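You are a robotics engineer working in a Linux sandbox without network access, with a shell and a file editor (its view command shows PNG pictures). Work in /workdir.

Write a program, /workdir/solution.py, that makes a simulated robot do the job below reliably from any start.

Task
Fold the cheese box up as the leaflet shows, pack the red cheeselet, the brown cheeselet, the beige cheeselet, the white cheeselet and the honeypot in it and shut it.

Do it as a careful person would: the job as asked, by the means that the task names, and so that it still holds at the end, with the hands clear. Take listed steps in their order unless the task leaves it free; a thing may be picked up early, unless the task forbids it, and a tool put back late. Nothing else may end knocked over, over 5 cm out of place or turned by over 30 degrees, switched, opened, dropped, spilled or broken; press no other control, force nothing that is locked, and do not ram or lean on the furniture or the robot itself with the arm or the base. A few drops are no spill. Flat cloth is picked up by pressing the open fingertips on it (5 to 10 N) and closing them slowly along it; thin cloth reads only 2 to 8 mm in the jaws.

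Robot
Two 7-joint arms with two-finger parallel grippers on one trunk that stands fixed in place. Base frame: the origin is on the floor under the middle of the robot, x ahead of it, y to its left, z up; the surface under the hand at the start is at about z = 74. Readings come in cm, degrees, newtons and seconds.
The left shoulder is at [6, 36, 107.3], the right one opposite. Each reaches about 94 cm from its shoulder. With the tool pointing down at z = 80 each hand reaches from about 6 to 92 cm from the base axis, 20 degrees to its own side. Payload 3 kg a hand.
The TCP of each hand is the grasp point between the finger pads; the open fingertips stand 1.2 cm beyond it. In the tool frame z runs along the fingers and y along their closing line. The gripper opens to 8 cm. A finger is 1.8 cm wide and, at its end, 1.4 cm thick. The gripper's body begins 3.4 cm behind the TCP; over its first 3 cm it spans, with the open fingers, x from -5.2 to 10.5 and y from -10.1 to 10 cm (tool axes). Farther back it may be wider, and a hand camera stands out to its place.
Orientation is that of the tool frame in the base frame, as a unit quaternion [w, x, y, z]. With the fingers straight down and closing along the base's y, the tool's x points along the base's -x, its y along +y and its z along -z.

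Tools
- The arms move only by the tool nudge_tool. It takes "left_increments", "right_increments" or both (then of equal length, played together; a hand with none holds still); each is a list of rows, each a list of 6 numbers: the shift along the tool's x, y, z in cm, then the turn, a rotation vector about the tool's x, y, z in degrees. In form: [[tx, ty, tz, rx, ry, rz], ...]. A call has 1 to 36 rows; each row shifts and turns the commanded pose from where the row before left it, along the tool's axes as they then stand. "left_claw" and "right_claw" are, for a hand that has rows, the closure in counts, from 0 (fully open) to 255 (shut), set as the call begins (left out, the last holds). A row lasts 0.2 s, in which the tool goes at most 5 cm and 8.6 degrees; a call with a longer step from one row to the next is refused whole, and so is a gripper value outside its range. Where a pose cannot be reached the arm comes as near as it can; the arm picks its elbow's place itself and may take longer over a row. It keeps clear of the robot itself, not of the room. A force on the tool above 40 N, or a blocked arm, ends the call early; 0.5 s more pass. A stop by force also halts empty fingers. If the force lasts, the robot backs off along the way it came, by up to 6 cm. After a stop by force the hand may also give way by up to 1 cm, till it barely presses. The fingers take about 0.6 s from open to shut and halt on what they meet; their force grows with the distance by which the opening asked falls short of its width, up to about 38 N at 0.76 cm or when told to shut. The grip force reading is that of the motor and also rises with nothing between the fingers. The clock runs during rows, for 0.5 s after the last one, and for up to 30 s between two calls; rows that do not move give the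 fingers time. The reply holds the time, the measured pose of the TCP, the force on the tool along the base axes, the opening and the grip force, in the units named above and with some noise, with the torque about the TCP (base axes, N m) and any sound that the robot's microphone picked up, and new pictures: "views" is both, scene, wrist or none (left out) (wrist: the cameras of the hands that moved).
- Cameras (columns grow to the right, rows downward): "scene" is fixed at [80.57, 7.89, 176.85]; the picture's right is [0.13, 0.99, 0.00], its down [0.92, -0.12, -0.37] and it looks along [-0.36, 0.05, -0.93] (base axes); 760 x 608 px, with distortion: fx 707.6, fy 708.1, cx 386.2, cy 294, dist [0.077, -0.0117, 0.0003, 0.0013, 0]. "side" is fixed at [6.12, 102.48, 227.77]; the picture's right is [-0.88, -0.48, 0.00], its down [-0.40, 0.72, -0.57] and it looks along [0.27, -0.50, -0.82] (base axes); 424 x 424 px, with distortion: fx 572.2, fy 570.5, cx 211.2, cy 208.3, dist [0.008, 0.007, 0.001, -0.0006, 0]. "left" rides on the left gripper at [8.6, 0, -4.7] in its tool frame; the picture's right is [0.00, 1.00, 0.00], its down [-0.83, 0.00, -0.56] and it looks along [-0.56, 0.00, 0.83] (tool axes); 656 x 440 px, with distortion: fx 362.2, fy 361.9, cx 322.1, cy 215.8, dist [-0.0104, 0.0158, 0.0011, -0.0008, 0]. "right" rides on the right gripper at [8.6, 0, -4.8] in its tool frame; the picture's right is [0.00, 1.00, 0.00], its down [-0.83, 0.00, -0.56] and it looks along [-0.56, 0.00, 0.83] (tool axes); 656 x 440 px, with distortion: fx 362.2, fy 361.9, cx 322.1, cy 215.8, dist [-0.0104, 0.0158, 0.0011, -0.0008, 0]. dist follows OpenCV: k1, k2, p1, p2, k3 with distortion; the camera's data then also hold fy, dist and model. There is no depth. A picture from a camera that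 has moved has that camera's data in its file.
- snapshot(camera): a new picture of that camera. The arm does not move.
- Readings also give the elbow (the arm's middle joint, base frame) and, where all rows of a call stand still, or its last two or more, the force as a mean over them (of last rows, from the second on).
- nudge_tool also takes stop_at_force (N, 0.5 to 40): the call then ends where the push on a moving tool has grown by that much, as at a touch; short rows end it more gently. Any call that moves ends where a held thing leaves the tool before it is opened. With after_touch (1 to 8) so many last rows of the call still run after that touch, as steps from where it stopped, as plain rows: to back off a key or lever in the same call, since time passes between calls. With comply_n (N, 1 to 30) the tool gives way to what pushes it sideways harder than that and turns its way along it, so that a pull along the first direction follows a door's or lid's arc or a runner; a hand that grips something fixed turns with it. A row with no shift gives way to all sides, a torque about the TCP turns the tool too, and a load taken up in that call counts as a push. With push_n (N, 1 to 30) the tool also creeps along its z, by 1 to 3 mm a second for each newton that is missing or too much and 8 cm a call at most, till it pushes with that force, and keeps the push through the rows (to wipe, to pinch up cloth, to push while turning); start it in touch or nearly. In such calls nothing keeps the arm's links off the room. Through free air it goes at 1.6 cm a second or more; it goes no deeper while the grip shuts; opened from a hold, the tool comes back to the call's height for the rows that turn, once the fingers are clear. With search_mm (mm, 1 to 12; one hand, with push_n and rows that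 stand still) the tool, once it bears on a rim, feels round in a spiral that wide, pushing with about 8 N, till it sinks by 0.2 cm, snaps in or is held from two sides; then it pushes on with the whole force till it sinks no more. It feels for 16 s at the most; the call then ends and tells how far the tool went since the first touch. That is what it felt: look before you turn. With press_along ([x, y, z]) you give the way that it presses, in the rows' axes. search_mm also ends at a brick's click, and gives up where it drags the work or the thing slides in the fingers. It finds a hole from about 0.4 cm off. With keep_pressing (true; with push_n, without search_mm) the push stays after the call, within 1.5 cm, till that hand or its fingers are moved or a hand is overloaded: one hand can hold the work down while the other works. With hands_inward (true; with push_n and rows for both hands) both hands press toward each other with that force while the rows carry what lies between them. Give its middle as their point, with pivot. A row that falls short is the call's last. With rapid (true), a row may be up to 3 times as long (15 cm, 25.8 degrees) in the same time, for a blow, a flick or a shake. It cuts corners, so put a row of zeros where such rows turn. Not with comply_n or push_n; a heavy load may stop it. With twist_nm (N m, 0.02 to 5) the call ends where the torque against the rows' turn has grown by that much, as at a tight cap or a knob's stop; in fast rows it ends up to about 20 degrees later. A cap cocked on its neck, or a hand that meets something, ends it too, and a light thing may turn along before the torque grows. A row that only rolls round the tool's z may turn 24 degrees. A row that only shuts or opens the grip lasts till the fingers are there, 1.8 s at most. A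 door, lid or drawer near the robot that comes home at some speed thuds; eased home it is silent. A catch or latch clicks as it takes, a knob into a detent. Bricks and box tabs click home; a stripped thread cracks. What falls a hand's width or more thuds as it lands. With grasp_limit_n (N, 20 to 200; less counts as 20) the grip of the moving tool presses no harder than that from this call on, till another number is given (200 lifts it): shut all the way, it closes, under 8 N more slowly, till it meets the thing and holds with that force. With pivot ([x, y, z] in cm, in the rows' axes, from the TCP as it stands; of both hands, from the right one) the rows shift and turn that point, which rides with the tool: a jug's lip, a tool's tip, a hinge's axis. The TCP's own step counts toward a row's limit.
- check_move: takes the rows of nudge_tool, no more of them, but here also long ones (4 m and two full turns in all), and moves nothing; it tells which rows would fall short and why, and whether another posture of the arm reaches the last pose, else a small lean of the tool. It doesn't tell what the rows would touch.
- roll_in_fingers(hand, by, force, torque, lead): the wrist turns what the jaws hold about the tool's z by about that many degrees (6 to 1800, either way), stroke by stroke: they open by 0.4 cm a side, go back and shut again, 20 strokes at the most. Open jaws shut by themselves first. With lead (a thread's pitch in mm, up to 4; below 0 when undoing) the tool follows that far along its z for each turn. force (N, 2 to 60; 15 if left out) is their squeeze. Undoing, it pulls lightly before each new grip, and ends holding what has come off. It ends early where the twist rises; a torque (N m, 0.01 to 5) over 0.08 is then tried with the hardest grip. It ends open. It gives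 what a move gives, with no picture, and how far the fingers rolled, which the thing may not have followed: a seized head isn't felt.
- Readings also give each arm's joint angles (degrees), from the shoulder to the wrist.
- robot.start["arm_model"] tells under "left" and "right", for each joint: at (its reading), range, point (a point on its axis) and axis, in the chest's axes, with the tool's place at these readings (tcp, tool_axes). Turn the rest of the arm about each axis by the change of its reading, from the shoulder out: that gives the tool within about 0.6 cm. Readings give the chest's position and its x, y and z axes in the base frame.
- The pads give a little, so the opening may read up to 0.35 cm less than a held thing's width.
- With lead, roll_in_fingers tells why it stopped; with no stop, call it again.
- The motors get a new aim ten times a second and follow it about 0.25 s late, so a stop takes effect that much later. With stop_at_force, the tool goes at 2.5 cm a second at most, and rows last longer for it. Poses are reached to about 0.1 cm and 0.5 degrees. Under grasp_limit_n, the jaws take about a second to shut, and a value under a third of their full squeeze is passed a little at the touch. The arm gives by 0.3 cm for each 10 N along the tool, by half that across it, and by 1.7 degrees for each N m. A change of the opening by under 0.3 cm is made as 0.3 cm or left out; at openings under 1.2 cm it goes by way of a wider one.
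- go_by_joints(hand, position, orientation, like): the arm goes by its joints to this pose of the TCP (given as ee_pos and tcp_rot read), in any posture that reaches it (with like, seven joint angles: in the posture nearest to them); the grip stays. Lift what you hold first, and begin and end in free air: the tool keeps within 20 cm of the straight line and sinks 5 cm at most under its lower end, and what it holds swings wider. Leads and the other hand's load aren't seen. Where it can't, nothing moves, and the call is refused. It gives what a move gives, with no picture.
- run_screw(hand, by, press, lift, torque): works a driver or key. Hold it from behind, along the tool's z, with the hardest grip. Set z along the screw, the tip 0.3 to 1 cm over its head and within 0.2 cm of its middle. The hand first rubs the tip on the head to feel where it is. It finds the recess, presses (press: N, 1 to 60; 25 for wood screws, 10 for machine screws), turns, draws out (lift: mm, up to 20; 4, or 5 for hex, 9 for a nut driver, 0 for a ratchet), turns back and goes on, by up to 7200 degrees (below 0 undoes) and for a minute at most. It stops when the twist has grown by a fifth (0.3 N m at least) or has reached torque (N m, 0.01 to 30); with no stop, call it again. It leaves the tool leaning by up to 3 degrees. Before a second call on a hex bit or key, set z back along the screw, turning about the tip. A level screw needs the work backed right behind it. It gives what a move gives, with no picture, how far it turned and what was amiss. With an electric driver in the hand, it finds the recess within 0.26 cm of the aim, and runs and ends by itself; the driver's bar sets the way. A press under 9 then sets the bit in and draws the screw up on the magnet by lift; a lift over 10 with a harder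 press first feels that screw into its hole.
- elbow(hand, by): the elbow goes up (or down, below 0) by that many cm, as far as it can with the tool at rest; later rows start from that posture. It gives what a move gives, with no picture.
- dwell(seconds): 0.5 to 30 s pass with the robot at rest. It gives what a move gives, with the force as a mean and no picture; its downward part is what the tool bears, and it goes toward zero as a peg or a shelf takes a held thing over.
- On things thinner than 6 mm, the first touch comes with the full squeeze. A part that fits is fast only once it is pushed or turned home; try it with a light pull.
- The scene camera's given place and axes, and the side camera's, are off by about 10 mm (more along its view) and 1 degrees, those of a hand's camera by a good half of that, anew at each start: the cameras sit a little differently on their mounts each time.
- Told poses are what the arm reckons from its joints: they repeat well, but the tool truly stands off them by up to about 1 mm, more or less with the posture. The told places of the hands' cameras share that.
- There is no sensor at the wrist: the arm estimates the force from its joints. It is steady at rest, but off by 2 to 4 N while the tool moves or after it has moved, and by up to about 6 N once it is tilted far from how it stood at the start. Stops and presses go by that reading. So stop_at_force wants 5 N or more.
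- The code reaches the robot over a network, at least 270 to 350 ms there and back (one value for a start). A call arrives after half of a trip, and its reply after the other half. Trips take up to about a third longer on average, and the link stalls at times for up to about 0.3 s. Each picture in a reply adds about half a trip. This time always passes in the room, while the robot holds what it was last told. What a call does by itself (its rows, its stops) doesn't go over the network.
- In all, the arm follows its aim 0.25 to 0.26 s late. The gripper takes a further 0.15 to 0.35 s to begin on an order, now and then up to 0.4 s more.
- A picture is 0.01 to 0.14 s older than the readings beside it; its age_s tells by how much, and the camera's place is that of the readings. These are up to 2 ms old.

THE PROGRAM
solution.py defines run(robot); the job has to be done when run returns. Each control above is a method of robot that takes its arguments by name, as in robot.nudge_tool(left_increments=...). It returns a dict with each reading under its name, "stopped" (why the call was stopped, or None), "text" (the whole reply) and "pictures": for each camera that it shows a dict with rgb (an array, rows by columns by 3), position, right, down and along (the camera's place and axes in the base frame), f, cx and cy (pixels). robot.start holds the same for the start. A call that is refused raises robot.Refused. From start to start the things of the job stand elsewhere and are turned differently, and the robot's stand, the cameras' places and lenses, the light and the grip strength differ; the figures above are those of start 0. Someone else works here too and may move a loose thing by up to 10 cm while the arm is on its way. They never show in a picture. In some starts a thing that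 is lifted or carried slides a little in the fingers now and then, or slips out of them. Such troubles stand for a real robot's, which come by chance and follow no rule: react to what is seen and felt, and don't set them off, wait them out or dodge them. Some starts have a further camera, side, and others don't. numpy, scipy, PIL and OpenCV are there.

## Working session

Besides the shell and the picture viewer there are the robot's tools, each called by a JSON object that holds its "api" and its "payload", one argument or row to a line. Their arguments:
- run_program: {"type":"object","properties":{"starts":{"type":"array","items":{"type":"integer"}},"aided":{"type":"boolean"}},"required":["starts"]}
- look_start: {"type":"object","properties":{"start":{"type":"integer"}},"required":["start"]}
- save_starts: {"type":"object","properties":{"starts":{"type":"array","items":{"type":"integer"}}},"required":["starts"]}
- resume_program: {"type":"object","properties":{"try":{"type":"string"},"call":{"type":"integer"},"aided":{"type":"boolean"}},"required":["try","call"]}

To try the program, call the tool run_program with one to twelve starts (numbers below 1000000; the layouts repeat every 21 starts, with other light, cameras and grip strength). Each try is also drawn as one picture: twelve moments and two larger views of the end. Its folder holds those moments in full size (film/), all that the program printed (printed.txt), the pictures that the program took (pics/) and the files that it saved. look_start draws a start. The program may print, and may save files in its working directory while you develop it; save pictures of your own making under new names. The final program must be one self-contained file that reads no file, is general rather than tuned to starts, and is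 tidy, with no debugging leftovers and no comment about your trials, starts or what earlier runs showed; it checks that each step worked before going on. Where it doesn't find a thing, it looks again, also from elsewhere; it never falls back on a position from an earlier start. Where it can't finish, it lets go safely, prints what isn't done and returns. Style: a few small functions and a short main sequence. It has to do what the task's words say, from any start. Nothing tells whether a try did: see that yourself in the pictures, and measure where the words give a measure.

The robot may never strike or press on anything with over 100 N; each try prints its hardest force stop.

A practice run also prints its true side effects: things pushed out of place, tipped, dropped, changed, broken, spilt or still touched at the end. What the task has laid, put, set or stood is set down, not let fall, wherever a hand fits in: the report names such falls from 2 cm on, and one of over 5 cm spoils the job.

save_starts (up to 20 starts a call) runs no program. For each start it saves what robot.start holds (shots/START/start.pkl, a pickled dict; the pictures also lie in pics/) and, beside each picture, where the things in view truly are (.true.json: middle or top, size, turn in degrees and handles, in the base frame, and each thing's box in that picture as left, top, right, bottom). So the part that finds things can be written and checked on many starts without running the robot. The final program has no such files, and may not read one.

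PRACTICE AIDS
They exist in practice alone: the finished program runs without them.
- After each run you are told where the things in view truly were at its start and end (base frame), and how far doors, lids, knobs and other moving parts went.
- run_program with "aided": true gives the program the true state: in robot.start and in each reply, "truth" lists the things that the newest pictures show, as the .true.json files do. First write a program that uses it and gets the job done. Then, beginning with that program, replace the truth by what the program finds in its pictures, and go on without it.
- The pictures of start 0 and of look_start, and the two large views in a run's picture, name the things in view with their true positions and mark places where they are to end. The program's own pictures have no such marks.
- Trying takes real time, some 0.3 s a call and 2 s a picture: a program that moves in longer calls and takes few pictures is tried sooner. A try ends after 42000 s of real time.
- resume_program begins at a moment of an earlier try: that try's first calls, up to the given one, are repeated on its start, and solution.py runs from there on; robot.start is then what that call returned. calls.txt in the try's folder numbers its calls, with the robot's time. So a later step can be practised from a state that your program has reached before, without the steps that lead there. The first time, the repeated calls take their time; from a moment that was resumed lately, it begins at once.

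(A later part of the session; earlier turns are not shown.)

```bash
cd /workdir; for s in 48 49 52 61 44 51 53; do echo "== $s"; awk '/RES > start_front/{p=1} /RES > start_wing|RES > turn_ear -1 1/{if(p)exit} p' runs/083_start$s/log.txt | grep -E "^RES|STOP" | grep -v CLEARANCE | sed -E 's/  +/ /g; s/\[ /[/g; s/ q \[[^]]*\]//; s/STOP stopped in row ([0-9]+)[^:]*: the force on the tool changed.*/TOUCH\1/; s/STOP stopped in row ([0-9]+)[^:]*: the force on the tool pas.*/LIMIT\1/; s/ oF \[[^]]*\]//; s/RES //' | grep -E "look|roll|latch|PRINT" | cut -c1-170; done
```

```text
== 48
look #379 t951 [53.1 4.1 183.1] err [-0. -0.1 0.1] FR=19 w+=1(+2) 
> roll_front
look #420 t1047 [53.1 4.1 182.9] err [0.1 -0.1 -0.1] FR=90 TO=70(+13) IN=108(-28) s-~91 e--=90 s+~91 e+-=90 w+=1(+2) 
> latch_again
look #443 t1100 [53. 3.7 183.1] err [0.1 -0.1 0.1] FR=53(+36) TO=54(+35) IN=65(+24) e--=86(+3) e+-=86(+3) w+=1(+3) 
> latch_again
PRINT To click the tabs home: the left hand fell short (stopped in row 6 (left hand): the force on the tool changed by as much as was asked; the commanded pose now lies o
look #452 t1121 [53. 3.7 183.1] err [0.1 -0.1 0.1] FR=52(+37) TO=56(+33) IN=62(+27) e--=86(+3) e+-=86(+3) w+=1(+3) 
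> latch_again
PRINT To click the tabs home: the left hand fell short (stopped in row 7 (left hand): the force on the tool changed by as much as was asked; the commanded pose now lies o
look #461 t1143 [53. 3.7 183.1] err [0.1 -0.1 0.1] FR=50(+40) TO=56(+33) IN=57(+32) e--=86(+3) e+-=85(+4) w+=1(+3) 
PRINT Stopped: could not click the tabs home. Not done: fold the tray, fold the lid, pack the box, shut the box.
== 49
look #374 t894 [55.1 4.2 -174.4] err [0.1 -0.1 -0.4] FR=19 e+-=75(+2) 
> roll_front
look #415 t985 [53.3 15. -185.7] err [0. -0.1 0.3] FR=51 TO=33(-11) IN=73(+12) s-=85 e--=83(+7) s+=87 e+-=84(+6) 
> roll_front
PRINT To roll the front wall over: the left hand fell short (stopped in row 6 (left hand): the force on the tool changed by as much as was asked; the commanded pose now l
look #442 t1053 [53.4 15.1 -185.7] err [0.2 -0. 0.3] FR=46 TO=34(-10) IN=73(+15) s-=85 e--=82(+9) s+=86 e+-=84(+8) 
> roll_front
PRINT To roll the front wall over: the left hand fell short (stopped in row 7 (left hand): the force on the tool changed by as much as was asked; the commanded pose now l
look #469 t1122 [53.3 15.1 -185.6] err [0.1 -0.1 0.4] FR=45 TO=34(-11) IN=73(+15) s-=85 e--=82(+11) s+=86 e+-=83(+9) 
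PRINT Stopped: could not roll the front wall over. Not done: fold the tray, fold the lid, pack the box, shut the box.
== 52
look #344 t870 [53.7 4.4 181.4] err [0.1 -0.1 0.4] FR=18 s-~81 
> roll_front
look #385 t963 [53.8 4.4 181.7] err [0.1 -0.1 -0.3] FR=52 TO=54(+54) IN=64(-77) s-~91 e--=87(-6) s+~89 e+-=86(+2) 
> roll_front
PRINT To roll the front wall over: the left hand fell short (stopped in row 9 (left hand): the force on the tool changed by as much as was asked; the commanded pose now l
look #412 t1034 [53.8 4.6 181.6] err [0.1 0.2 -0.4] FR=51 TO=56(+63) IN=63(-76) s-~91 e--=87(+9) s+~89 e+-=86(+10) 
> roll_front
PRINT To roll the front wall over: the left hand fell short (stopped in row 9 (left hand): the force on the tool changed by as much as was asked; the commanded pose now l
look #439 t1104 [53.8 4.9 181.6] err [0.1 0.5 -0.4] FR=47(+5) TO=56(+64) IN=63(-76) s-~91 e--=87(+12) s+~89 e+-=85(+17) 
PRINT Stopped: could not roll the front wall over. Not done: fold the tray, fold the lid, pack the box, shut the box.
== 61
look #366 t918 [56.1 -3.8 -4.3] err [-0. 0.1 -0.3] FR=19 e+-=75(-3) 
> roll_front
look #407 t1012 [53.7 -15.4 9.5] err [0. 0.1 0.5] FR=51(-2) TO=42(+55) IN=69(-69) s-=86 e--=84(+5) s+=87(+4) e+-=85 w+=1 whi[-1. -0.1]
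> roll_front
PRINT To roll the front wall over: the right hand fell short (stopped in row 7 (right hand): the force on the tool changed by as much as was asked; the commanded pose now
look #434 t1081 [53.6 -15.4 9.4] err [-0.1 0.1 0.4] FR=45(-2) TO=43(+65) IN=70(-66) s-=86 e--=83(+10) s+=88(+3) e+-=84(+3) e++~48 
> roll_front
PRINT To roll the front wall over: the right hand fell short (stopped in row 7 (right hand): the force on the tool changed by as much as was asked; the commanded pose now
look #462 t1155 [53.7 -15.4 9.5] err [-0. 0.1 0.5] FR=42(-3) TO=43(+61) IN=69(-65) s-=86 e--=82(+11) s+=87(+4) e+-=83(+5) 
PRINT Stopped: could not roll the front wall over. Not done: fold the tray, fold the lid, pack the box, shut the box.
== 44
look #380 t935 [54.8 3.8 180.4] err [-0. -0.1 0.4] FR=10 e+-=73(-3) 
look #405 t992 [54.8 3.7 180.6] err [-0. -0.1 -0.4] FR=22 TO=1(-2) e+-=73(-3) 
> roll_front
look #446 t1081 [54.7 3.7 180.5] err [0. -0. -0.5] FR=53 TO=54(+51) IN=64(-76) s-~91 e--=88 s+~88 e+-=86(+2) 
> roll_front
PRINT To roll the front wall over: the left hand fell short (stopped in row 9 (left hand): the force on the tool changed by as much as was asked; the commanded pose now l
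look #473 t1151 [54.8 3.9 180.6] err [0.1 0.2 -0.4] FR=49 TO=56(+53) IN=63(-76) s-~92 e--=87(+7) s+~89 e+-=86(+5) 
> roll_front
PRINT To roll the front wall over: the left hand fell short (stopped in row 9 (left hand): the force on the tool changed by as much as was asked; the commanded pose now l
look #501 t1222 [54.8 3.7 180.5] err [0.1 0. -0.5] FR=46 TO=56(+64) IN=63(-86) s-~91 e--=87(+10) s+~88 e+-=84 
PRINT Stopped: could not roll the front wall over. Not done: fold the tray, fold the lid, pack the box, shut the box.
== 51
look #410 t1024 [53.3 3.4 183. ] err [0. -0.1 0. ] FR=19 whi[1.1 -0.1]
> roll_front
look #451 t1120 [53.3 3.3 183. ] err [-0.1 -0.1 -0. ] FR=89 TO=90(+3) IN=89(-9) s-~92 e--=90(-13) s+~91 e+-=90(-18) whi[1.1 -0.1]
== 53
look #314 t786 [51.5 2.8 -178.1] err [0. 0.1 -0.1] FR=18 e+-=75(+3) 
> roll_front
look #355 t876 [51.7 2.8 -177.9] err [0. -0. 0.1] FR=89(-3) TO=88(-22) IN=91(-19) s-~92 e--=90(+10) s+~91 e+-=90(+11) 
```

```bash
cd /workdir && for s in 48 49 52 61 44 51 53 55; do echo "== $s"; awk '/RES > roll_front/{p=1} /RES look/{if(p)exit} p' runs/083_start$s/log.txt | grep '^#' | sed -n '8,33p' | sed -E 's/  +/ /g; s/\[ /[/g; s/ \]/]/g; s/ q \[[^]]*\]//; s/STOP stopped in row ([0-9]+)[^:]*: the force on the tool changed.*/TOUCH\1/; s/STOP stopped in row ([0-9]+)[^:]*: the force on the tool pas.*/LIMIT\1/; s/ err \[[^]]*\] r[0-9.]+//; s/ t[0-9]+//; s/ tip//' | cut -c1-110 | { [ $s = 48 -o $s = 49 -o $s = 52 -o $s = 51 ] && cat || sed -n '2p;9,16p;23,24p'; }; done
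```

```text
== 48
#387 L 5 [-0.06 -23.78 1.28] F [-2. -1.7 0.5] g3.28/0 oF [0.2 -0.8 12.8] 
#389 L 39 [-0.07 -8.01 5.84] F [-5.5 -6.9 12.8] g3.20/0 oF [-1.7 1.6 13.1] 
#390 L 4 [-0.04 -7.99 5.66] F [-6.7 -7.1 21.5] g3.20/0 oF [2.4 -0.7 10.2] 
#391 L 8 [-0.05 -8.03 5.7] F [-2.3 -6.1 9.] g3.24/0 oF [-2.7 2. 15.8] 
#392 L 4 [-0.08 -7.99 5.49] F [-3.5 -6.5 15.4] g3.20/0 oF [0.2 0.6 14.7] 
#393 L 14 [-0.07 -7.91 5.51] F [-2.9 -0.4 5.] g3.31/0 oF [0.3 -0.1 12.9] 
#394 L 4 [-0.08 -7.84 5.18] F [-4. 0.8 7.3] g3.31/0 oF [0.3 0.1 12.8] 
#395 L 8 [-0.07 -7.92 5.58] F [-0.5 -0.4 4.] g3.31/0 oF [-0.2 0.5 14.8] 
#396 L 21 [-0.07 -8. 1.76] F [-0.3 0.6 2.9] g3.31/1 oF [-2.3 1.3 14.] 
#397 R 2 [-0.07 15.58 1.09] F [-0. -1.2 -1.4] g8.00/0 oF [-0.4 -0.8 3.2] 
#398 R 3 [-0.07 15.58 13.] F [0.2 -1.9 -2.] g8.00/0 oF [-0.8 -0.5 0.9] 
#399 L 3 [-0.06 -8.37 1.47] F [-0.4 -0. 5.9] g2.30/8 oF [0.3 -2.1 -1.8] 
#400 L 2 [-0.08 -8.56 1.49] F [-1.9 -2.2 7.6] g1.83/27 oF [0.3 -2. -1.8] 
#401 L 4 [-0.07 -8.9 1.48] F [-1.2 -1.5 7.4] g1.33/26 oF [0.4 -2.2 -1.7] 
#402 L 5 [0.01 -8.85 1.4] F [-0.3 -1.7 7.1] g0.94/28 oF [-0.1 -2.2 -1.4] 
#403 L 4 [-0.05 -8.87 1.42] F [-1.1 -2.6 7.3] g0.94/27 oF [0.1 -1.4 -1.6] 
#404 L 5 [-0.01 -8.78 1.37] F [-0.5 -0.4 5.8] g0.94/27 oF [-0.5 -1.4 -1.7] 
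#405 L 1 [-0.09 -8.91 1.39] F [-0.5 1.1 3.3] g0.94/28 oF [-0.5 -1.2 -1.6] 
#406 L 1 [-0.11 -8.95 1.39] F [-0.6 -0.1 0.2] g4.02/0 oF [-0.4 -1.2 -1.6] 
#407 L 2 [-0.07 -8.84 6.99] F [-1.5 -0.3 1.2] g4.02/0 oF [0.1 -1. -1.1] 
#408 L 1 [-0.06 -8.86 6.99] F [-1.5 -0.4 1.] g4.02/0 oF [0.2 -1.1 -1.2] 
#409 L 1 [-0.03 -8.76 6.99] F [-1.9 -0.9 1.1] g4.02/0 oF [0.2 -1.1 -1.2] 
#410 L 1 [-0.02 -8.76 6.99] F [-1.5 -1. 1.3] g0.00/23 oF [0.2 -1.1 -1.2] 
#411 L 17 [0.02 -8.77 5.41] F [-1.6 -1. 2.1] g0.00/23 oF [-0.5 -1. -0.8] TOUCH17
#412 L 4 [0.02 -8.77 5.34] F [-3.8 -3. 20.6] g0.00/24 oF [-0.3 -1. -0.7] 
#413 R 5 [-0.09 15.59 23.99] F [0.2 -1.4 -1.5] g8.00/0 oF [-3.5 -3. 20.1] 
== 49
#382 L 5 [0.04 -23.71 1.71] F [0.7 -0.9 2.] g3.37/0 oF [-2.1 0.7 14.6] 
#384 L 39 [-0.01 -7.94 5.99] F [-2.2 -7.5 16.8] g3.22/0 oF [1.1 0.1 14.7] 
#385 L 4 [0.01 -7.93 5.79] F [-5.3 -9.3 24.8] g3.18/0 oF [1.5 0.1 14.4] 
#386 L 8 [0.01 -7.93 5.89] F [-0.7 -5.8 12.] g3.26/0 oF [0.7 0.2 15.] 
#387 L 4 [-0.01 -7.95 5.64] F [-3.5 -6. 19.2] g3.22/0 oF [1.1 0.2 14.8] 
#388 L 14 [-0.04 -7.88 5.68] F [0.1 -2.2 6.2] g3.33/0 oF [1.5 -0.5 12.8] 
#389 L 4 [-0.05 -7.87 5.33] F [0.3 -2.1 9.8] g3.33/0 oF [1.4 -0.1 13.8] 
#390 L 8 [-0.05 -7.88 5.58] F [1.2 -0.2 4.5] g3.37/0 oF [1.1 -0.4 13.] 
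#391 L 21 [-0.06 -7.91 1.73] F [0.6 -0.1 3.6] g3.37/1 oF [0.4 0.2 14.8] 
#392 R 2 [-0.15 15.55 1.12] F [0. -1.1 -1.7] g7.99/0 oF [1.7 -0.5 2.8] 
#393 R 3 [-0.15 15.62 13.02] F [1.9 0.6 -1.1] g7.99/0 oF [2. -1.9 0.9] 
#394 L 3 [0.02 -8.36 1.44] F [0.9 -0.8 4.7] g2.26/3 oF [0.3 0. -0.7] 
#395 L 2 [-0. -8.76 1.3] F [1.2 -0.3 -0.8] g0.89/24 oF [0.3 0.1 -0.8] 
#396 L 4 [-0.01 -8.8 1.33] F [0.9 -1.9 0.6] g0.89/24 oF [0.4 -0.4 -1.2] 
#397 L 5 [-0.03 -8.82 1.32] F [2.9 -0.3 3.] g0.93/24 oF [0.9 0.3 -1.3] 
#398 L 4 [0.05 -8.79 1.32] F [1.8 -1.6 1.] g0.89/24 oF [-0.1 0.1 -1.9] 
#399 L 5 [0.04 -8.83 1.38] F [2.1 -1.9 2.6] g0.93/24 oF [-0.8 0. -2.1] 
#400 L 1 [-0.02 -8.77 1.28] F [0.9 0.1 0.2] g0.89/24 oF [-0.5 0.2 -1.8] 
#401 L 1 [0. -8.82 1.22] F [1.5 -0.8 1.1] g4.03/1 oF [-0.7 -0.1 -1.9] 
#402 L 2 [-0.07 -8.88 6.99] F [1.9 -0.9 -1.1] g4.22/5 oF [0.1 -1.2 -1.3] 
#403 L 1 [-0.07 -8.8 7.06] F [1.4 -1.6 -1.2] g4.18/6 oF [0.1 -1.1 -1.3] 
#404 L 1 [0.05 -8.83 7.06] F [2.3 -1.4 0.6] g4.18/7 oF [0.3 -0.9 -0.8] 
#405 L 1 [0.04 -8.8 7.04] F [1.8 -0.8 -0.7] g1.96/20 oF [0.5 -0.9 -0.9] 
#406 L 17 [0.03 -8.89 4.46] F [1. -2.1 1.2] g0.89/24 oF [0.4 -0.7 -1.2] 
#407 L 4 [-0.09 -8.81 2.81] F [1.7 -0.5 0.9] g0.89/24 oF [0.4 -0.8 -0.9] 
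#408 R 5 [-0.13 15.65 24.04] F [-0.2 -0. -0.9] g7.99/0 oF [1.5 -0.4 2.3] 
== 52
#352 L 5 [0.04 -23.89 1.21] F [-0.4 -1.7 2.6] g3.27/0 oF [-1.1 1.4 15.6] 
#354 L 39 [0.1 -8.04 5.75] F [-3.8 -6.5 14.1] g3.21/0 oF [0.7 0.8 13.7] 
#355 L 4 [0.09 -8.05 5.54] F [-4.7 -6.9 21.2] g3.21/0 oF [0.9 1. 13.4] 
#356 L 8 [0.08 -8.01 5.55] F [-0.1 -3.8 7.4] g3.27/0 oF [0.1 0.9 14.1] 
#357 L 4 [0.1 -8. 5.27] F [-3.1 -5.8 14.2] g3.24/0 oF [0.6 0.9 13.7] 
#358 L 14 [0.1 -7.93 5.48] F [0.2 -1.3 6.6] g3.29/0 oF [0.1 0.7 14.2] 
#359 L 4 [0.07 -7.96 5.05] F [-1.3 -1.6 6.8] g3.29/0 oF [0.6 0.7 13.9] 
#360 L 8 [0.09 -8. 5.45] F [-1.5 -1.1 5.1] g3.27/0 oF [0.3 0.8 14.1] 
#361 L 21 [0.13 -8.06 1.77] F [1.3 -0.3 4.5] g3.32/1 oF [0.2 0.6 14.4] 
#362 R 2 [-0.02 15.52 1.19] F [1.5 0. -0.4] g7.99/0 oF [0.4 -0.8 3.4] 
#363 R 3 [-0.03 15.49 12.97] F [0.7 1.6 -2.5] g7.99/0 oF [1.5 -1.7 1.5] 
#364 L 3 [0.16 -8.3 1.56] F [-2.3 -0.2 10.1] g2.38/8 oF [0.1 1. -1.9] 
#365 L 2 [0.14 -8.5 1.53] F [-2.2 0.9 10.1] g2.02/31 oF [-0. 0.7 -2.5] 
#366 L 4 [0.14 -8.87 1.53] F [-2.9 -2.1 8.6] g1.40/30 oF [0.9 0.3 -2.2] 
#367 L 5 [0.22 -8.88 1.42] F [1.8 -2.7 9.8] g0.92/35 oF [0.9 0.6 -1.8] 
#368 L 4 [0.14 -8.9 1.44] F [-1.8 -0.5 8.4] g0.92/36 oF [1. 0.2 -1.2] 
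#369 L 5 [0.18 -8.83 1.41] F [0.1 -2.1 4.6] g0.92/35 oF [0.5 1.2 -1.2] 
#370 L 1 [0.19 -8.85 1.42] F [0.5 -0.6 5.1] g0.92/35 oF [0.7 1.1 -1.1] 
#371 L 1 [0.17 -8.84 1.44] F [-0.6 -0.3 1.4] g4.02/0 oF [0.7 1.4 -1.2] 
#372 L 2 [0.07 -8.89 7.01] F [-0.1 -1.9 2.2] g4.02/0 oF [0.9 0.6 -0.5] 
#373 L 1 [0.06 -8.88 6.97] F [-0.1 -2. 2.3] g4.02/0 oF [0.7 0.6 -0.6] 
#374 L 1 [0.06 -8.86 6.98] F [-0.3 -1.9 1.9] g4.02/0 oF [0.8 0.6 -0.6] 
#375 L 1 [0.05 -8.85 6.99] F [-0.2 -1.7 1.7] g0.00/26 oF [0.8 0.6 -0.6] 
#376 L 17 [0.08 -8.7 5.2] F [0.8 -1.2 4.7] g0.00/26 oF [0.9 0.3 -0.9] TOUCH17
#377 L 4 [0.06 -8.68 5.12] F [-3.1 -2.4 20.9] g0.00/26 oF [0.9 0.4 -0.8] 
#378 R 5 [-0.09 15.52 24.01] F [0.7 -0.2 -0.8] g7.99/0 oF [-2.7 -1.6 20.9] 
== 61
#376 R 40 [-0.03 -8.02 5.93] F [-3.2 -7.7 14.9] g3.22/0 oF [0.2 1.3 13.] 
#383 R 21 [-0.07 -8.03 1.75] F [-0.8 0.8 2.9] g3.33/0 oF [-0.5 0.8 13.5] 
#384 L 2 [-0.04 15.63 1.09] F [0.5 -0.7 0.4] g7.99/0 oF [-0.7 0.9 1.7] 
#385 L 3 [-0.04 15.69 13.02] F [1. -0.2 0.] g7.99/0 oF [-0.6 0.1 0.] 
#386 R 3 [-0.01 -8.41 1.31] F [-3. 1.3 3.2] g1.96/2 oF [0.8 -0.4 0.2] 
#387 R 2 [0.01 -8.75 1.29] F [-2.1 -1.4 5.] g0.93/40 oF [0.8 -0.9 0.3] 
#388 R 4 [-0.04 -8.84 1.33] F [-1.6 -0. 0.7] g0.93/40 oF [1. -1. 0.4] 
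#389 R 5 [0.03 -8.87 1.3] F [-1.1 -1.4 2.8] g0.93/40 oF [0.5 -0.9 0.] 
#390 R 4 [0.04 -8.89 1.34] F [-2.2 0.6 1.3] g0.93/40 oF [0.9 -0.7 0.2] 
#397 R 1 [0.04 -8.73 6.97] F [-0.3 -0.5 -1.4] g0.89/39 oF [0.5 -0.2 0.1] 
#398 R 17 [0.09 -8.83 4.49] F [-0.9 0.4 0.2] g0.89/40 oF [0.4 -0.1 0.2] 
== 44
#415 L 38 [-0.02 -8.11 5.91] F [-6.4 -7.7 13.2] g3.23/0 oF [1.7 2.4 14.1] 
#422 L 21 [-0.03 -8.01 1.85] F [-0.8 -0.1 4.5] g3.35/2 oF [1.5 2.3 14.4] 
#423 R 2 [-0.04 15.67 1.21] F [2.4 1.9 0.8] g8.01/0 oF [-0.1 -0.9 3.8] 
#424 R 3 [-0.08 15.68 12.96] F [0.1 1.1 0.8] g8.01/0 oF [-0.1 -0.4 2.6] 
#425 L 3 [0.01 -8.25 1.64] F [-1.1 3.9 10.4] g2.35/10 oF [0.4 1.3 1.4] 
#426 L 2 [0.07 -8.55 1.65] F [-2.5 1.8 9.1] g1.96/33 oF [0.4 1.1 1.1] 
#427 L 4 [0.06 -8.86 1.67] F [-2.9 0.1 11.] g1.34/30 oF [0.4 0.9 1.] 
#428 L 5 [0.06 -8.84 1.57] F [-2.7 -2. 6.1] g0.92/37 oF [0.6 0.2 1.2] 
#429 L 4 [0.02 -8.92 1.59] F [-1.4 -2.1 8.2] g0.92/37 oF [0.2 1.1 1.1] 
#436 L 1 [-0.08 -8.79 7.01] F [-0.7 1.1 -1.3] g0.00/28 oF [1.1 1.2 0.5] 
#437 L 17 [0.01 -8.68 5.25] F [-0.1 1.8 3.6] g0.00/28 oF [1.3 1.3 0.2] TOUCH17
== 51
#418 L 5 [-0.04 -23.84 1.25] F [-1.1 -1.6 -1.1] g3.29/0 oF [-0.7 1.7 15.2] 
#420 L 39 [-0.06 -8.09 5.82] F [-3.6 -9. 15.4] g3.17/0 oF [1.1 3.2 14.] 
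#421 L 4 [-0.07 -8.09 5.65] F [-6.2 -11.6 24.2] g3.14/0 oF [1.5 3.4 13.9] 
#422 L 8 [-0.09 -8.03 5.72] F [-4.4 -7.5 10.2] g3.20/0 oF [0.9 3.3 14.4] 
#423 L 4 [-0.08 -8.04 5.5] F [-4.6 -7.5 16.1] g3.20/0 oF [1.2 3.2 14.2] 
#424 L 14 [-0.08 -7.94 5.54] F [0.5 0.6 4.1] g3.29/0 oF [0.5 3.3 14.6] 
#425 L 4 [-0.07 -7.89 5.17] F [-1.3 1. 7.6] g3.31/1 oF [0.6 3.3 14.6] 
#426 L 8 [-0.09 -7.93 5.53] F [-0.1 0.3 5.1] g3.29/0 oF [0.6 3.2 14.7] 
#427 L 21 [-0.07 -7.99 1.76] F [-2.5 -0.4 4.6] g3.32/0 oF [1.2 3.1 13.7] 
#428 R 2 [-0.05 15.57 1.18] F [1.9 1.4 -0.9] g7.98/0 oF [-2.3 0.2 3.9] 
#429 R 3 [-0.06 15.62 13.05] F [1.2 -0.8 0.3] g7.98/0 oF [-1. -1.8 3.2] 
#430 L 3 [-0.04 -8.32 1.54] F [-1.1 0.1 12.3] g2.36/9 oF [1.3 -0.8 0.4] 
#431 L 2 [-0.03 -8.54 1.56] F [-3.4 2.4 9.5] g2.13/30 oF [1.1 -0.7 0.2] 
#432 L 4 [-0. -8.9 1.55] F [-2.6 -0.5 6.4] g1.40/26 oF [1.5 -0.5 -0.3] 
#433 L 5 [0. -8.84 1.44] F [0.3 -4.1 4.] g0.93/30 oF [1.2 -0.9 -0.1] 
#434 L 4 [-0.03 -8.91 1.44] F [-1.3 2. 6.4] g0.92/30 oF [1.2 -0.6 -0.1] 
#435 L 5 [0. -8.87 1.41] F [-1.1 -0.7 2.8] g0.93/30 oF [0.5 -0.9 -0.7] 
#436 L 1 [0.01 -8.85 1.41] F [2.2 -1.2 3.8] g0.92/30 oF [0.5 -0.9 -0.7] 
#437 L 1 [-0.01 -8.87 1.41] F [0.6 -0.8 -2.6] g4.02/0 oF [0.5 -0.9 -0.7] 
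#438 L 2 [-0.03 -8.9 6.98] F [-1.3 -0.4 -0.5] g4.02/0 oF [-0.2 -0.6 -0.8] 
#439 L 1 [-0.05 -8.87 6.97] F [-1.1 -0.1 -0.2] g4.02/0 oF [-0.2 -0.4 -1.1] 
#440 L 1 [-0.03 -8.78 6.97] F [-0. -1.3 -0.7] g4.02/0 oF [-0.1 -0.4 -1.] 
#441 L 1 [-0.03 -8.78 6.97] F [0.1 -1.4 -0.6] g0.00/22 oF [-0.1 -0.4 -1.1] 
#442 L 17 [-0.08 -8.7 5.28] F [-0.3 -0.5 1.6] g0.00/22 oF [-0.6 -0.2 -0.5] TOUCH17
#443 L 4 [-0.06 -8.6 5.2] F [-2.9 -0.3 19.7] g0.00/22 oF [-0.6 -0.3 -0.5] 
#444 R 5 [-0.02 15.64 24.04] F [1.2 1.2 0.8] g7.98/0 oF [-3.7 0.3 19.9] 
== 53
#324 L 39 [0.05 -7.91 5.76] F [-4.9 -3.9 12.] g3.24/0 oF [0.5 0.9 13.2] 
#331 L 21 [-0.04 -7.87 1.72] F [-0.6 0.7 3.6] g3.29/1 oF [-0.2 1. 13.7] 
#332 R 2 [-0.02 15.56 1.2] F [1.5 0.9 0.4] g7.96/0 oF [-1.9 0.3 2.6] 
#333 R 3 [0.02 15.66 12.93] F [1.7 1.9 -0.8] g7.96/0 oF [-1.2 -0.7 0.6] 
#334 L 3 [0.09 -8.25 1.55] F [-2.3 3.5 8.7] g2.33/8 oF [1.5 1.7 -0.3] 
#335 L 2 [0.11 -8.72 1.55] F [-1.3 1.3 5.4] g0.92/43 oF [1.2 1.2 -0.2] 
#336 L 4 [0.12 -8.86 1.56] F [-1.9 -1.1 5.8] g0.92/43 oF [1.2 1.5 -0.3] 
#337 L 5 [0.13 -8.76 1.51] F [-1.2 0.6 5.4] g0.94/43 oF [1.1 1.6 0.] 
#338 L 4 [0.11 -8.85 1.55] F [-0.5 0.5 4.2] g0.92/43 oF [1.5 1.3 -0.2] 
#345 L 1 [0.01 -8.81 7.] F [-1. 0.6 0.2] g0.00/31 oF [1.3 1.3 0.1] 
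#346 L 17 [0.06 -8.66 5.33] F [-0.8 0.1 2.6] g0.00/31 oF [1. 1.5 0.2] TOUCH16
== 55
#395 R 40 [0.08 -7.97 5.78] F [-1.2 -5.1 17.5] g3.24/0 oF [0.6 1.2 14.9] 
#402 R 21 [0.1 -7.95 1.69] F [1. 0.7 5.3] g3.35/0 oF [0.8 0.4 14.4] 
#403 L 2 [-0.09 15.62 1.14] F [1.3 -0.4 -1.3] g8.00/0 oF [2.6 0.6 3.8] 
#404 L 3 [-0.07 15.62 13.02] F [0.1 -0.2 -0.8] g8.00/0 oF [2.2 -1.9 2.4] 
#405 R 3 [0.08 -8.19 1.51] F [-0.4 1.7 10.8] g2.34/4 oF [-0.8 -0.5 -1.2] 
#406 R 2 [0.12 -8.47 1.5] F [0.4 1.5 11.4] g1.87/27 oF [-0.8 -0.5 -1.1] 
#407 R 4 [0.12 -8.85 1.52] F [1.4 -1. 12.2] g1.29/30 oF [-1. -1. -1.4] 
#408 R 5 [0.15 -8.79 1.43] F [-0.2 -2.5 11.1] g0.94/33 oF [-0.8 -0.2 -1.4] 
#409 R 4 [0.14 -8.87 1.45] F [1.1 0.1 7.4] g0.94/33 oF [-0.5 -0. -1.2] 
#416 R 1 [0.03 -8.8 7.01] F [1.1 -0.4 2.3] g0.00/24 oF [-0.4 0.1 -0.4] 
#417 R 17 [0.06 -8.63 5.26] F [1.4 1.2 5.2] g0.00/24 oF [-0.5 0.1 -0.2] TOUCH17
```

```bash
cd /workdir && ls && wc -l src/*
```

```text
__pycache__
dev
pics
runs
shots
solution.py
src
start0
  216 src/1_core.py
  441 src/2_see.py
  231 src/3_carry.py
  285 src/4_fold.py
   92 src/5_main.py
 1265 total
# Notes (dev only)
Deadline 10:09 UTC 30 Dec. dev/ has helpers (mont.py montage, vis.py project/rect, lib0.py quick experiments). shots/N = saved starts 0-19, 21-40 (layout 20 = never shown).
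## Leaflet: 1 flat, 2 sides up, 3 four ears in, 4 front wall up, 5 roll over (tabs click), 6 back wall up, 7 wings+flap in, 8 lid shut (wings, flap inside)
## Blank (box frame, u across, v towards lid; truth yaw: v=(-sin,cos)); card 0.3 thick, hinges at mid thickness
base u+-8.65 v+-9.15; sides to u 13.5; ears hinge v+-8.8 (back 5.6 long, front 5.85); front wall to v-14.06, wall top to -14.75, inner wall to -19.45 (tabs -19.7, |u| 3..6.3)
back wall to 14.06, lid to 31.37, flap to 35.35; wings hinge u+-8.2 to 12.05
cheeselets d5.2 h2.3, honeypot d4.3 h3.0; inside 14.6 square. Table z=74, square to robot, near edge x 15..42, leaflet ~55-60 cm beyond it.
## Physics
TCP z at touch: table +1.25, card +1.49. Crease: rest ~ 0.6*(max-13deg); 0.43 Ncm/deg for 17 cm crease.
```

```bash
cd /workdir && cat src/1_core*
```

```text
"""Folds the cheese box, packs it and shuts it.

Lengths are in cm and angles in degrees. The box frame has its origin on the table under the middle of
the box's base; U runs across the box, away from the robot, and V runs toward the lid.
"""
from contextlib import suppress
from itertools import product

import cv2
import numpy as np
from scipy.optimize import least_squares
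from scipy.spatial.transform import Rotation

TABLE = 74.0
TIP = 1.25          # from the TCP to the fingertips
FINGER = 1.38       # thickness of a fingertip
SHOULDER = np.array([6.0, 36.0])
ELBOW_OUT = [-98, 44, 112, 133, -42, 72, -54]
STILL = [[0.0] * 6]
U, V, UP = np.eye(3)


class Failed(Exception):
    """A step did not go as planned."""


def sin(angle):
    return np.sin(np.radians(angle))


def cos(angle):
    return np.cos(np.radians(angle))


def turn(axis, angle):
    return Rotation.from_rotvec(np.radians(angle) * np.asarray(axis, float)).as_matrix()


def span(first, last, step):
    return np.linspace(first, last, int(np.ceil(abs(last - first) / step)) + 1)


class Frame:
    """Axes on the table: V is turned by yaw from the base's y, and U lies to its right (hand 1) or left (-1)."""

    def __init__(self, x=0.0, y=0.0, yaw=0.0, hand=1):
        self.x, self.y, self.yaw, self.hand = x, y, yaw, hand
        self.origin = np.array([x, y, TABLE])
        self.axes = turn(UP, yaw) * [hand, 1, 1]

    def point(self, local):
        return self.origin + np.asarray(local, float) @ self.axes.T

    def local(self, point):
        return (np.asarray(point, float) - self.origin) @ self.axes

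    def tool(self, tip, camera, along=-UP):
        """Pose of the TCP with the fingertips at tip, pointing along, and the camera on that side of them."""
        z = self.axes @ along / np.linalg.norm(along)
        x = self.axes @ camera
        x = x - z * (x @ z)
        x /= np.linalg.norm(x)
        return self.point(tip) - TIP * z, np.column_stack([x, np.cross(z, x), z])


ROOM = Frame()


class Hand:
    """One arm, moved through absolute poses (position, rotation matrix)."""

    def __init__(self, robot, name):
        self.robot, self.name = robot, name
        self.side = 1 if name == "left" else -1
        self.shoulder = SHOULDER * [1, self.side]
        self.mount = np.zeros(6)
        self.other = None
        self.pressing = self.shut = self.heard_click = False
        self.set_home(52)
        self.read(robot.start)
        self.aim = self.pose

    def set_home(self, x):
        self.home = ROOM.tool([x, 33 * self.side, 30], self.side * V)

    def heading(self, angle):
        """A level direction: 0 is toward the robot, 90 outward, 180 ahead. The wrist cannot pass through inward."""
        return -cos(angle) * U + sin(angle) * self.side * V

    def bearing(self, direction):
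        return np.degrees(np.arctan2(direction[0], direction[1] * self.side)) + 90

    def listen(self, reply):
        self.heard_click |= "click" in reply["text"]

    def read(self, reply):
        w, x, y, z = reply[self.name + "_tcp_rot"]
        self.pose = np.array(reply[self.name + "_ee_pos"]), Rotation.from_quat([x, y, z, w]).as_matrix()
        self.force = np.array(reply[self.name + "_ft_force"])
        self.gap = reply[self.name + "_finger_gap"]
        self.reply = reply
        self.listen(reply)

    def tip(self):
        return self.pose[0] + TIP * self.pose[1][:, 2]

    def rows(self, poses, step):
        (here, axes), rows = self.aim, []
        for there, goal in poses:
            spin = Rotation.from_matrix(axes.T @ goal).as_rotvec()
            count = int(max(np.linalg.norm(there - here) / step, np.degrees(np.linalg.norm(spin)) / 8.4)) + 1
            for i in range(count):
                now = axes @ Rotation.from_rotvec(spin * i / count).as_matrix()
                rows.append((np.r_[(there - here) @ now, np.degrees(spin)] / count).tolist())
            here, axes = there, goal
        self.aim = here, axes
        return rows

    def play(self, rows, gap=None, **options):
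        """Runs the rows and tells whether the hand got to their end."""
        if gap is not None:
            options[self.name + "_claw"], self.shut = int(round(255 * (1 - gap / 8))), gap == 0
        for i in range(0, len(rows), 36):
            self.read(self.robot.nudge_tool(**{self.name + "_increments": rows[i:i + 36]}, **options))
            if self.reply["stopped"] or "out of reach" in self.reply["text"]:
                break
        else:
            if np.linalg.norm(self.pose[0] - self.aim[0]) < 0.9 + 0.06 * np.linalg.norm(self.force):
                return True
        self.aim = self.pose
        return False

    def move(self, *poses, step=4.5, **options):
        if not self.play(self.rows(poses, min(step, 2.5) if self.other.pressing else step), **options):
            raise Failed(f"the {self.name} hand fell short ({self.reply['stopped'] or 'out of reach'})")

    def shift(self, by, **options):
        self.move((self.aim[0] + by, self.aim[1]), **options)

    def feel(self, by, force=6, step=0.15):
        """Shifts until the hand touches something, and tells whether it did."""
        return not self.play(self.rows([(self.aim[0] + by, self.aim[1])], step), stop_at_force=force)

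    def touch_table(self):
        """Lowers the fingertips gently, and tells whether they met the table."""
        if self.feel((TABLE + 0.3 - self.tip()[2]) * UP):
            raise Failed("the fingers did not get down beside the card")
        return self.feel(-0.8 * UP, step=0.05)

    def grip(self, gap, **options):
        self.play(STILL, gap=gap, **options)

    def wait(self, seconds):
        if seconds:
            self.robot.dwell(seconds=seconds)

    def press(self, force, by=(0, 0, 0), **options):
        """Presses on while shifting a little, and keeps pressing afterwards."""
        self.pressing = True
        rows = self.rows([(self.aim[0] + by, self.aim[1])], 1) + STILL * 3
        self.play(rows, push_n=force, keep_pressing=True, **options)

    def let_go(self):
        """Sets down an item that is still held, opens the fingers a little and draws them back."""
        self.ease()
        if self.shut and self.gap > 3.5:
            self.feel((TABLE + 0.8 - self.tip()[2]) * UP, step=0.4)
        if self.gap < 7:
            self.grip(min(8, self.gap + 1.5), grasp_limit_n=200)
        if self.tip()[2] < TABLE + 20:
            self.play(self.rows([(self.aim[0] - 5 * self.aim[1][:, 2], self.aim[1])], 1))

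    def ease(self, by=1.5 * UP, step=0.8):
        """Ends a press."""
        if self.pressing:
            self.aim, self.pressing = self.pose, False
            self.play(self.rows([(self.aim[0] + by, self.aim[1])], step))
            self.aim = self.pose

    def rise(self, height):
        self.ease()
        lack = TABLE + height + TIP - self.aim[0][2]
        if lack > 0.1:
            self.shift(lack * UP)

    def reach(self, pose, height=7, **options):
        """Goes to a pose from above, travelling with the fingertips at least that high."""
        self.rise(height)
        (here, axes), (there, goal) = self.aim, pose
        way = [(np.array([there[0], there[1], max(TABLE + height + TIP, there[2])]), goal)]
        if abs(self.bearing(axes[:, 0]) - self.bearing(goal[:, 0])) > 134:
            way.insert(0, (here, self.home[1]))
        self.move(*way, **options)
        self.aim = self.pose
        self.move(pose)

    def go_home(self):
        """Returns to the viewpoint beside the box."""
        if np.linalg.norm(self.pose[0] - self.home[0]) < 1:
            return
        self.rise(7)
        if abs(self.pose[0][1] - self.other.pose[0][1]) < 22:
            self.shift(8 * self.side * V)
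        self.rise(24)
        self.move(self.home, gap=8)

    def spread(self):
        """Swings the elbow out of the other arm's way. If there is no way to that posture, it tries others."""
        x, y, z, w = Rotation.from_matrix(self.home[1]).as_quat()
        for offset in (0 * UP, 6 * UP, 6 * self.side * V, 6 * U):
            if np.abs(np.subtract(self.reply[self.name + "_joint angles"], ELBOW_OUT)).max() < 20:
                break
            with suppress(self.robot.Refused):
                self.read(self.robot.go_by_joints(hand=self.name, position=(self.home[0] + offset).tolist(),
                                                  orientation=[w, x, y, z], like=ELBOW_OUT))
        self.aim = self.pose
```

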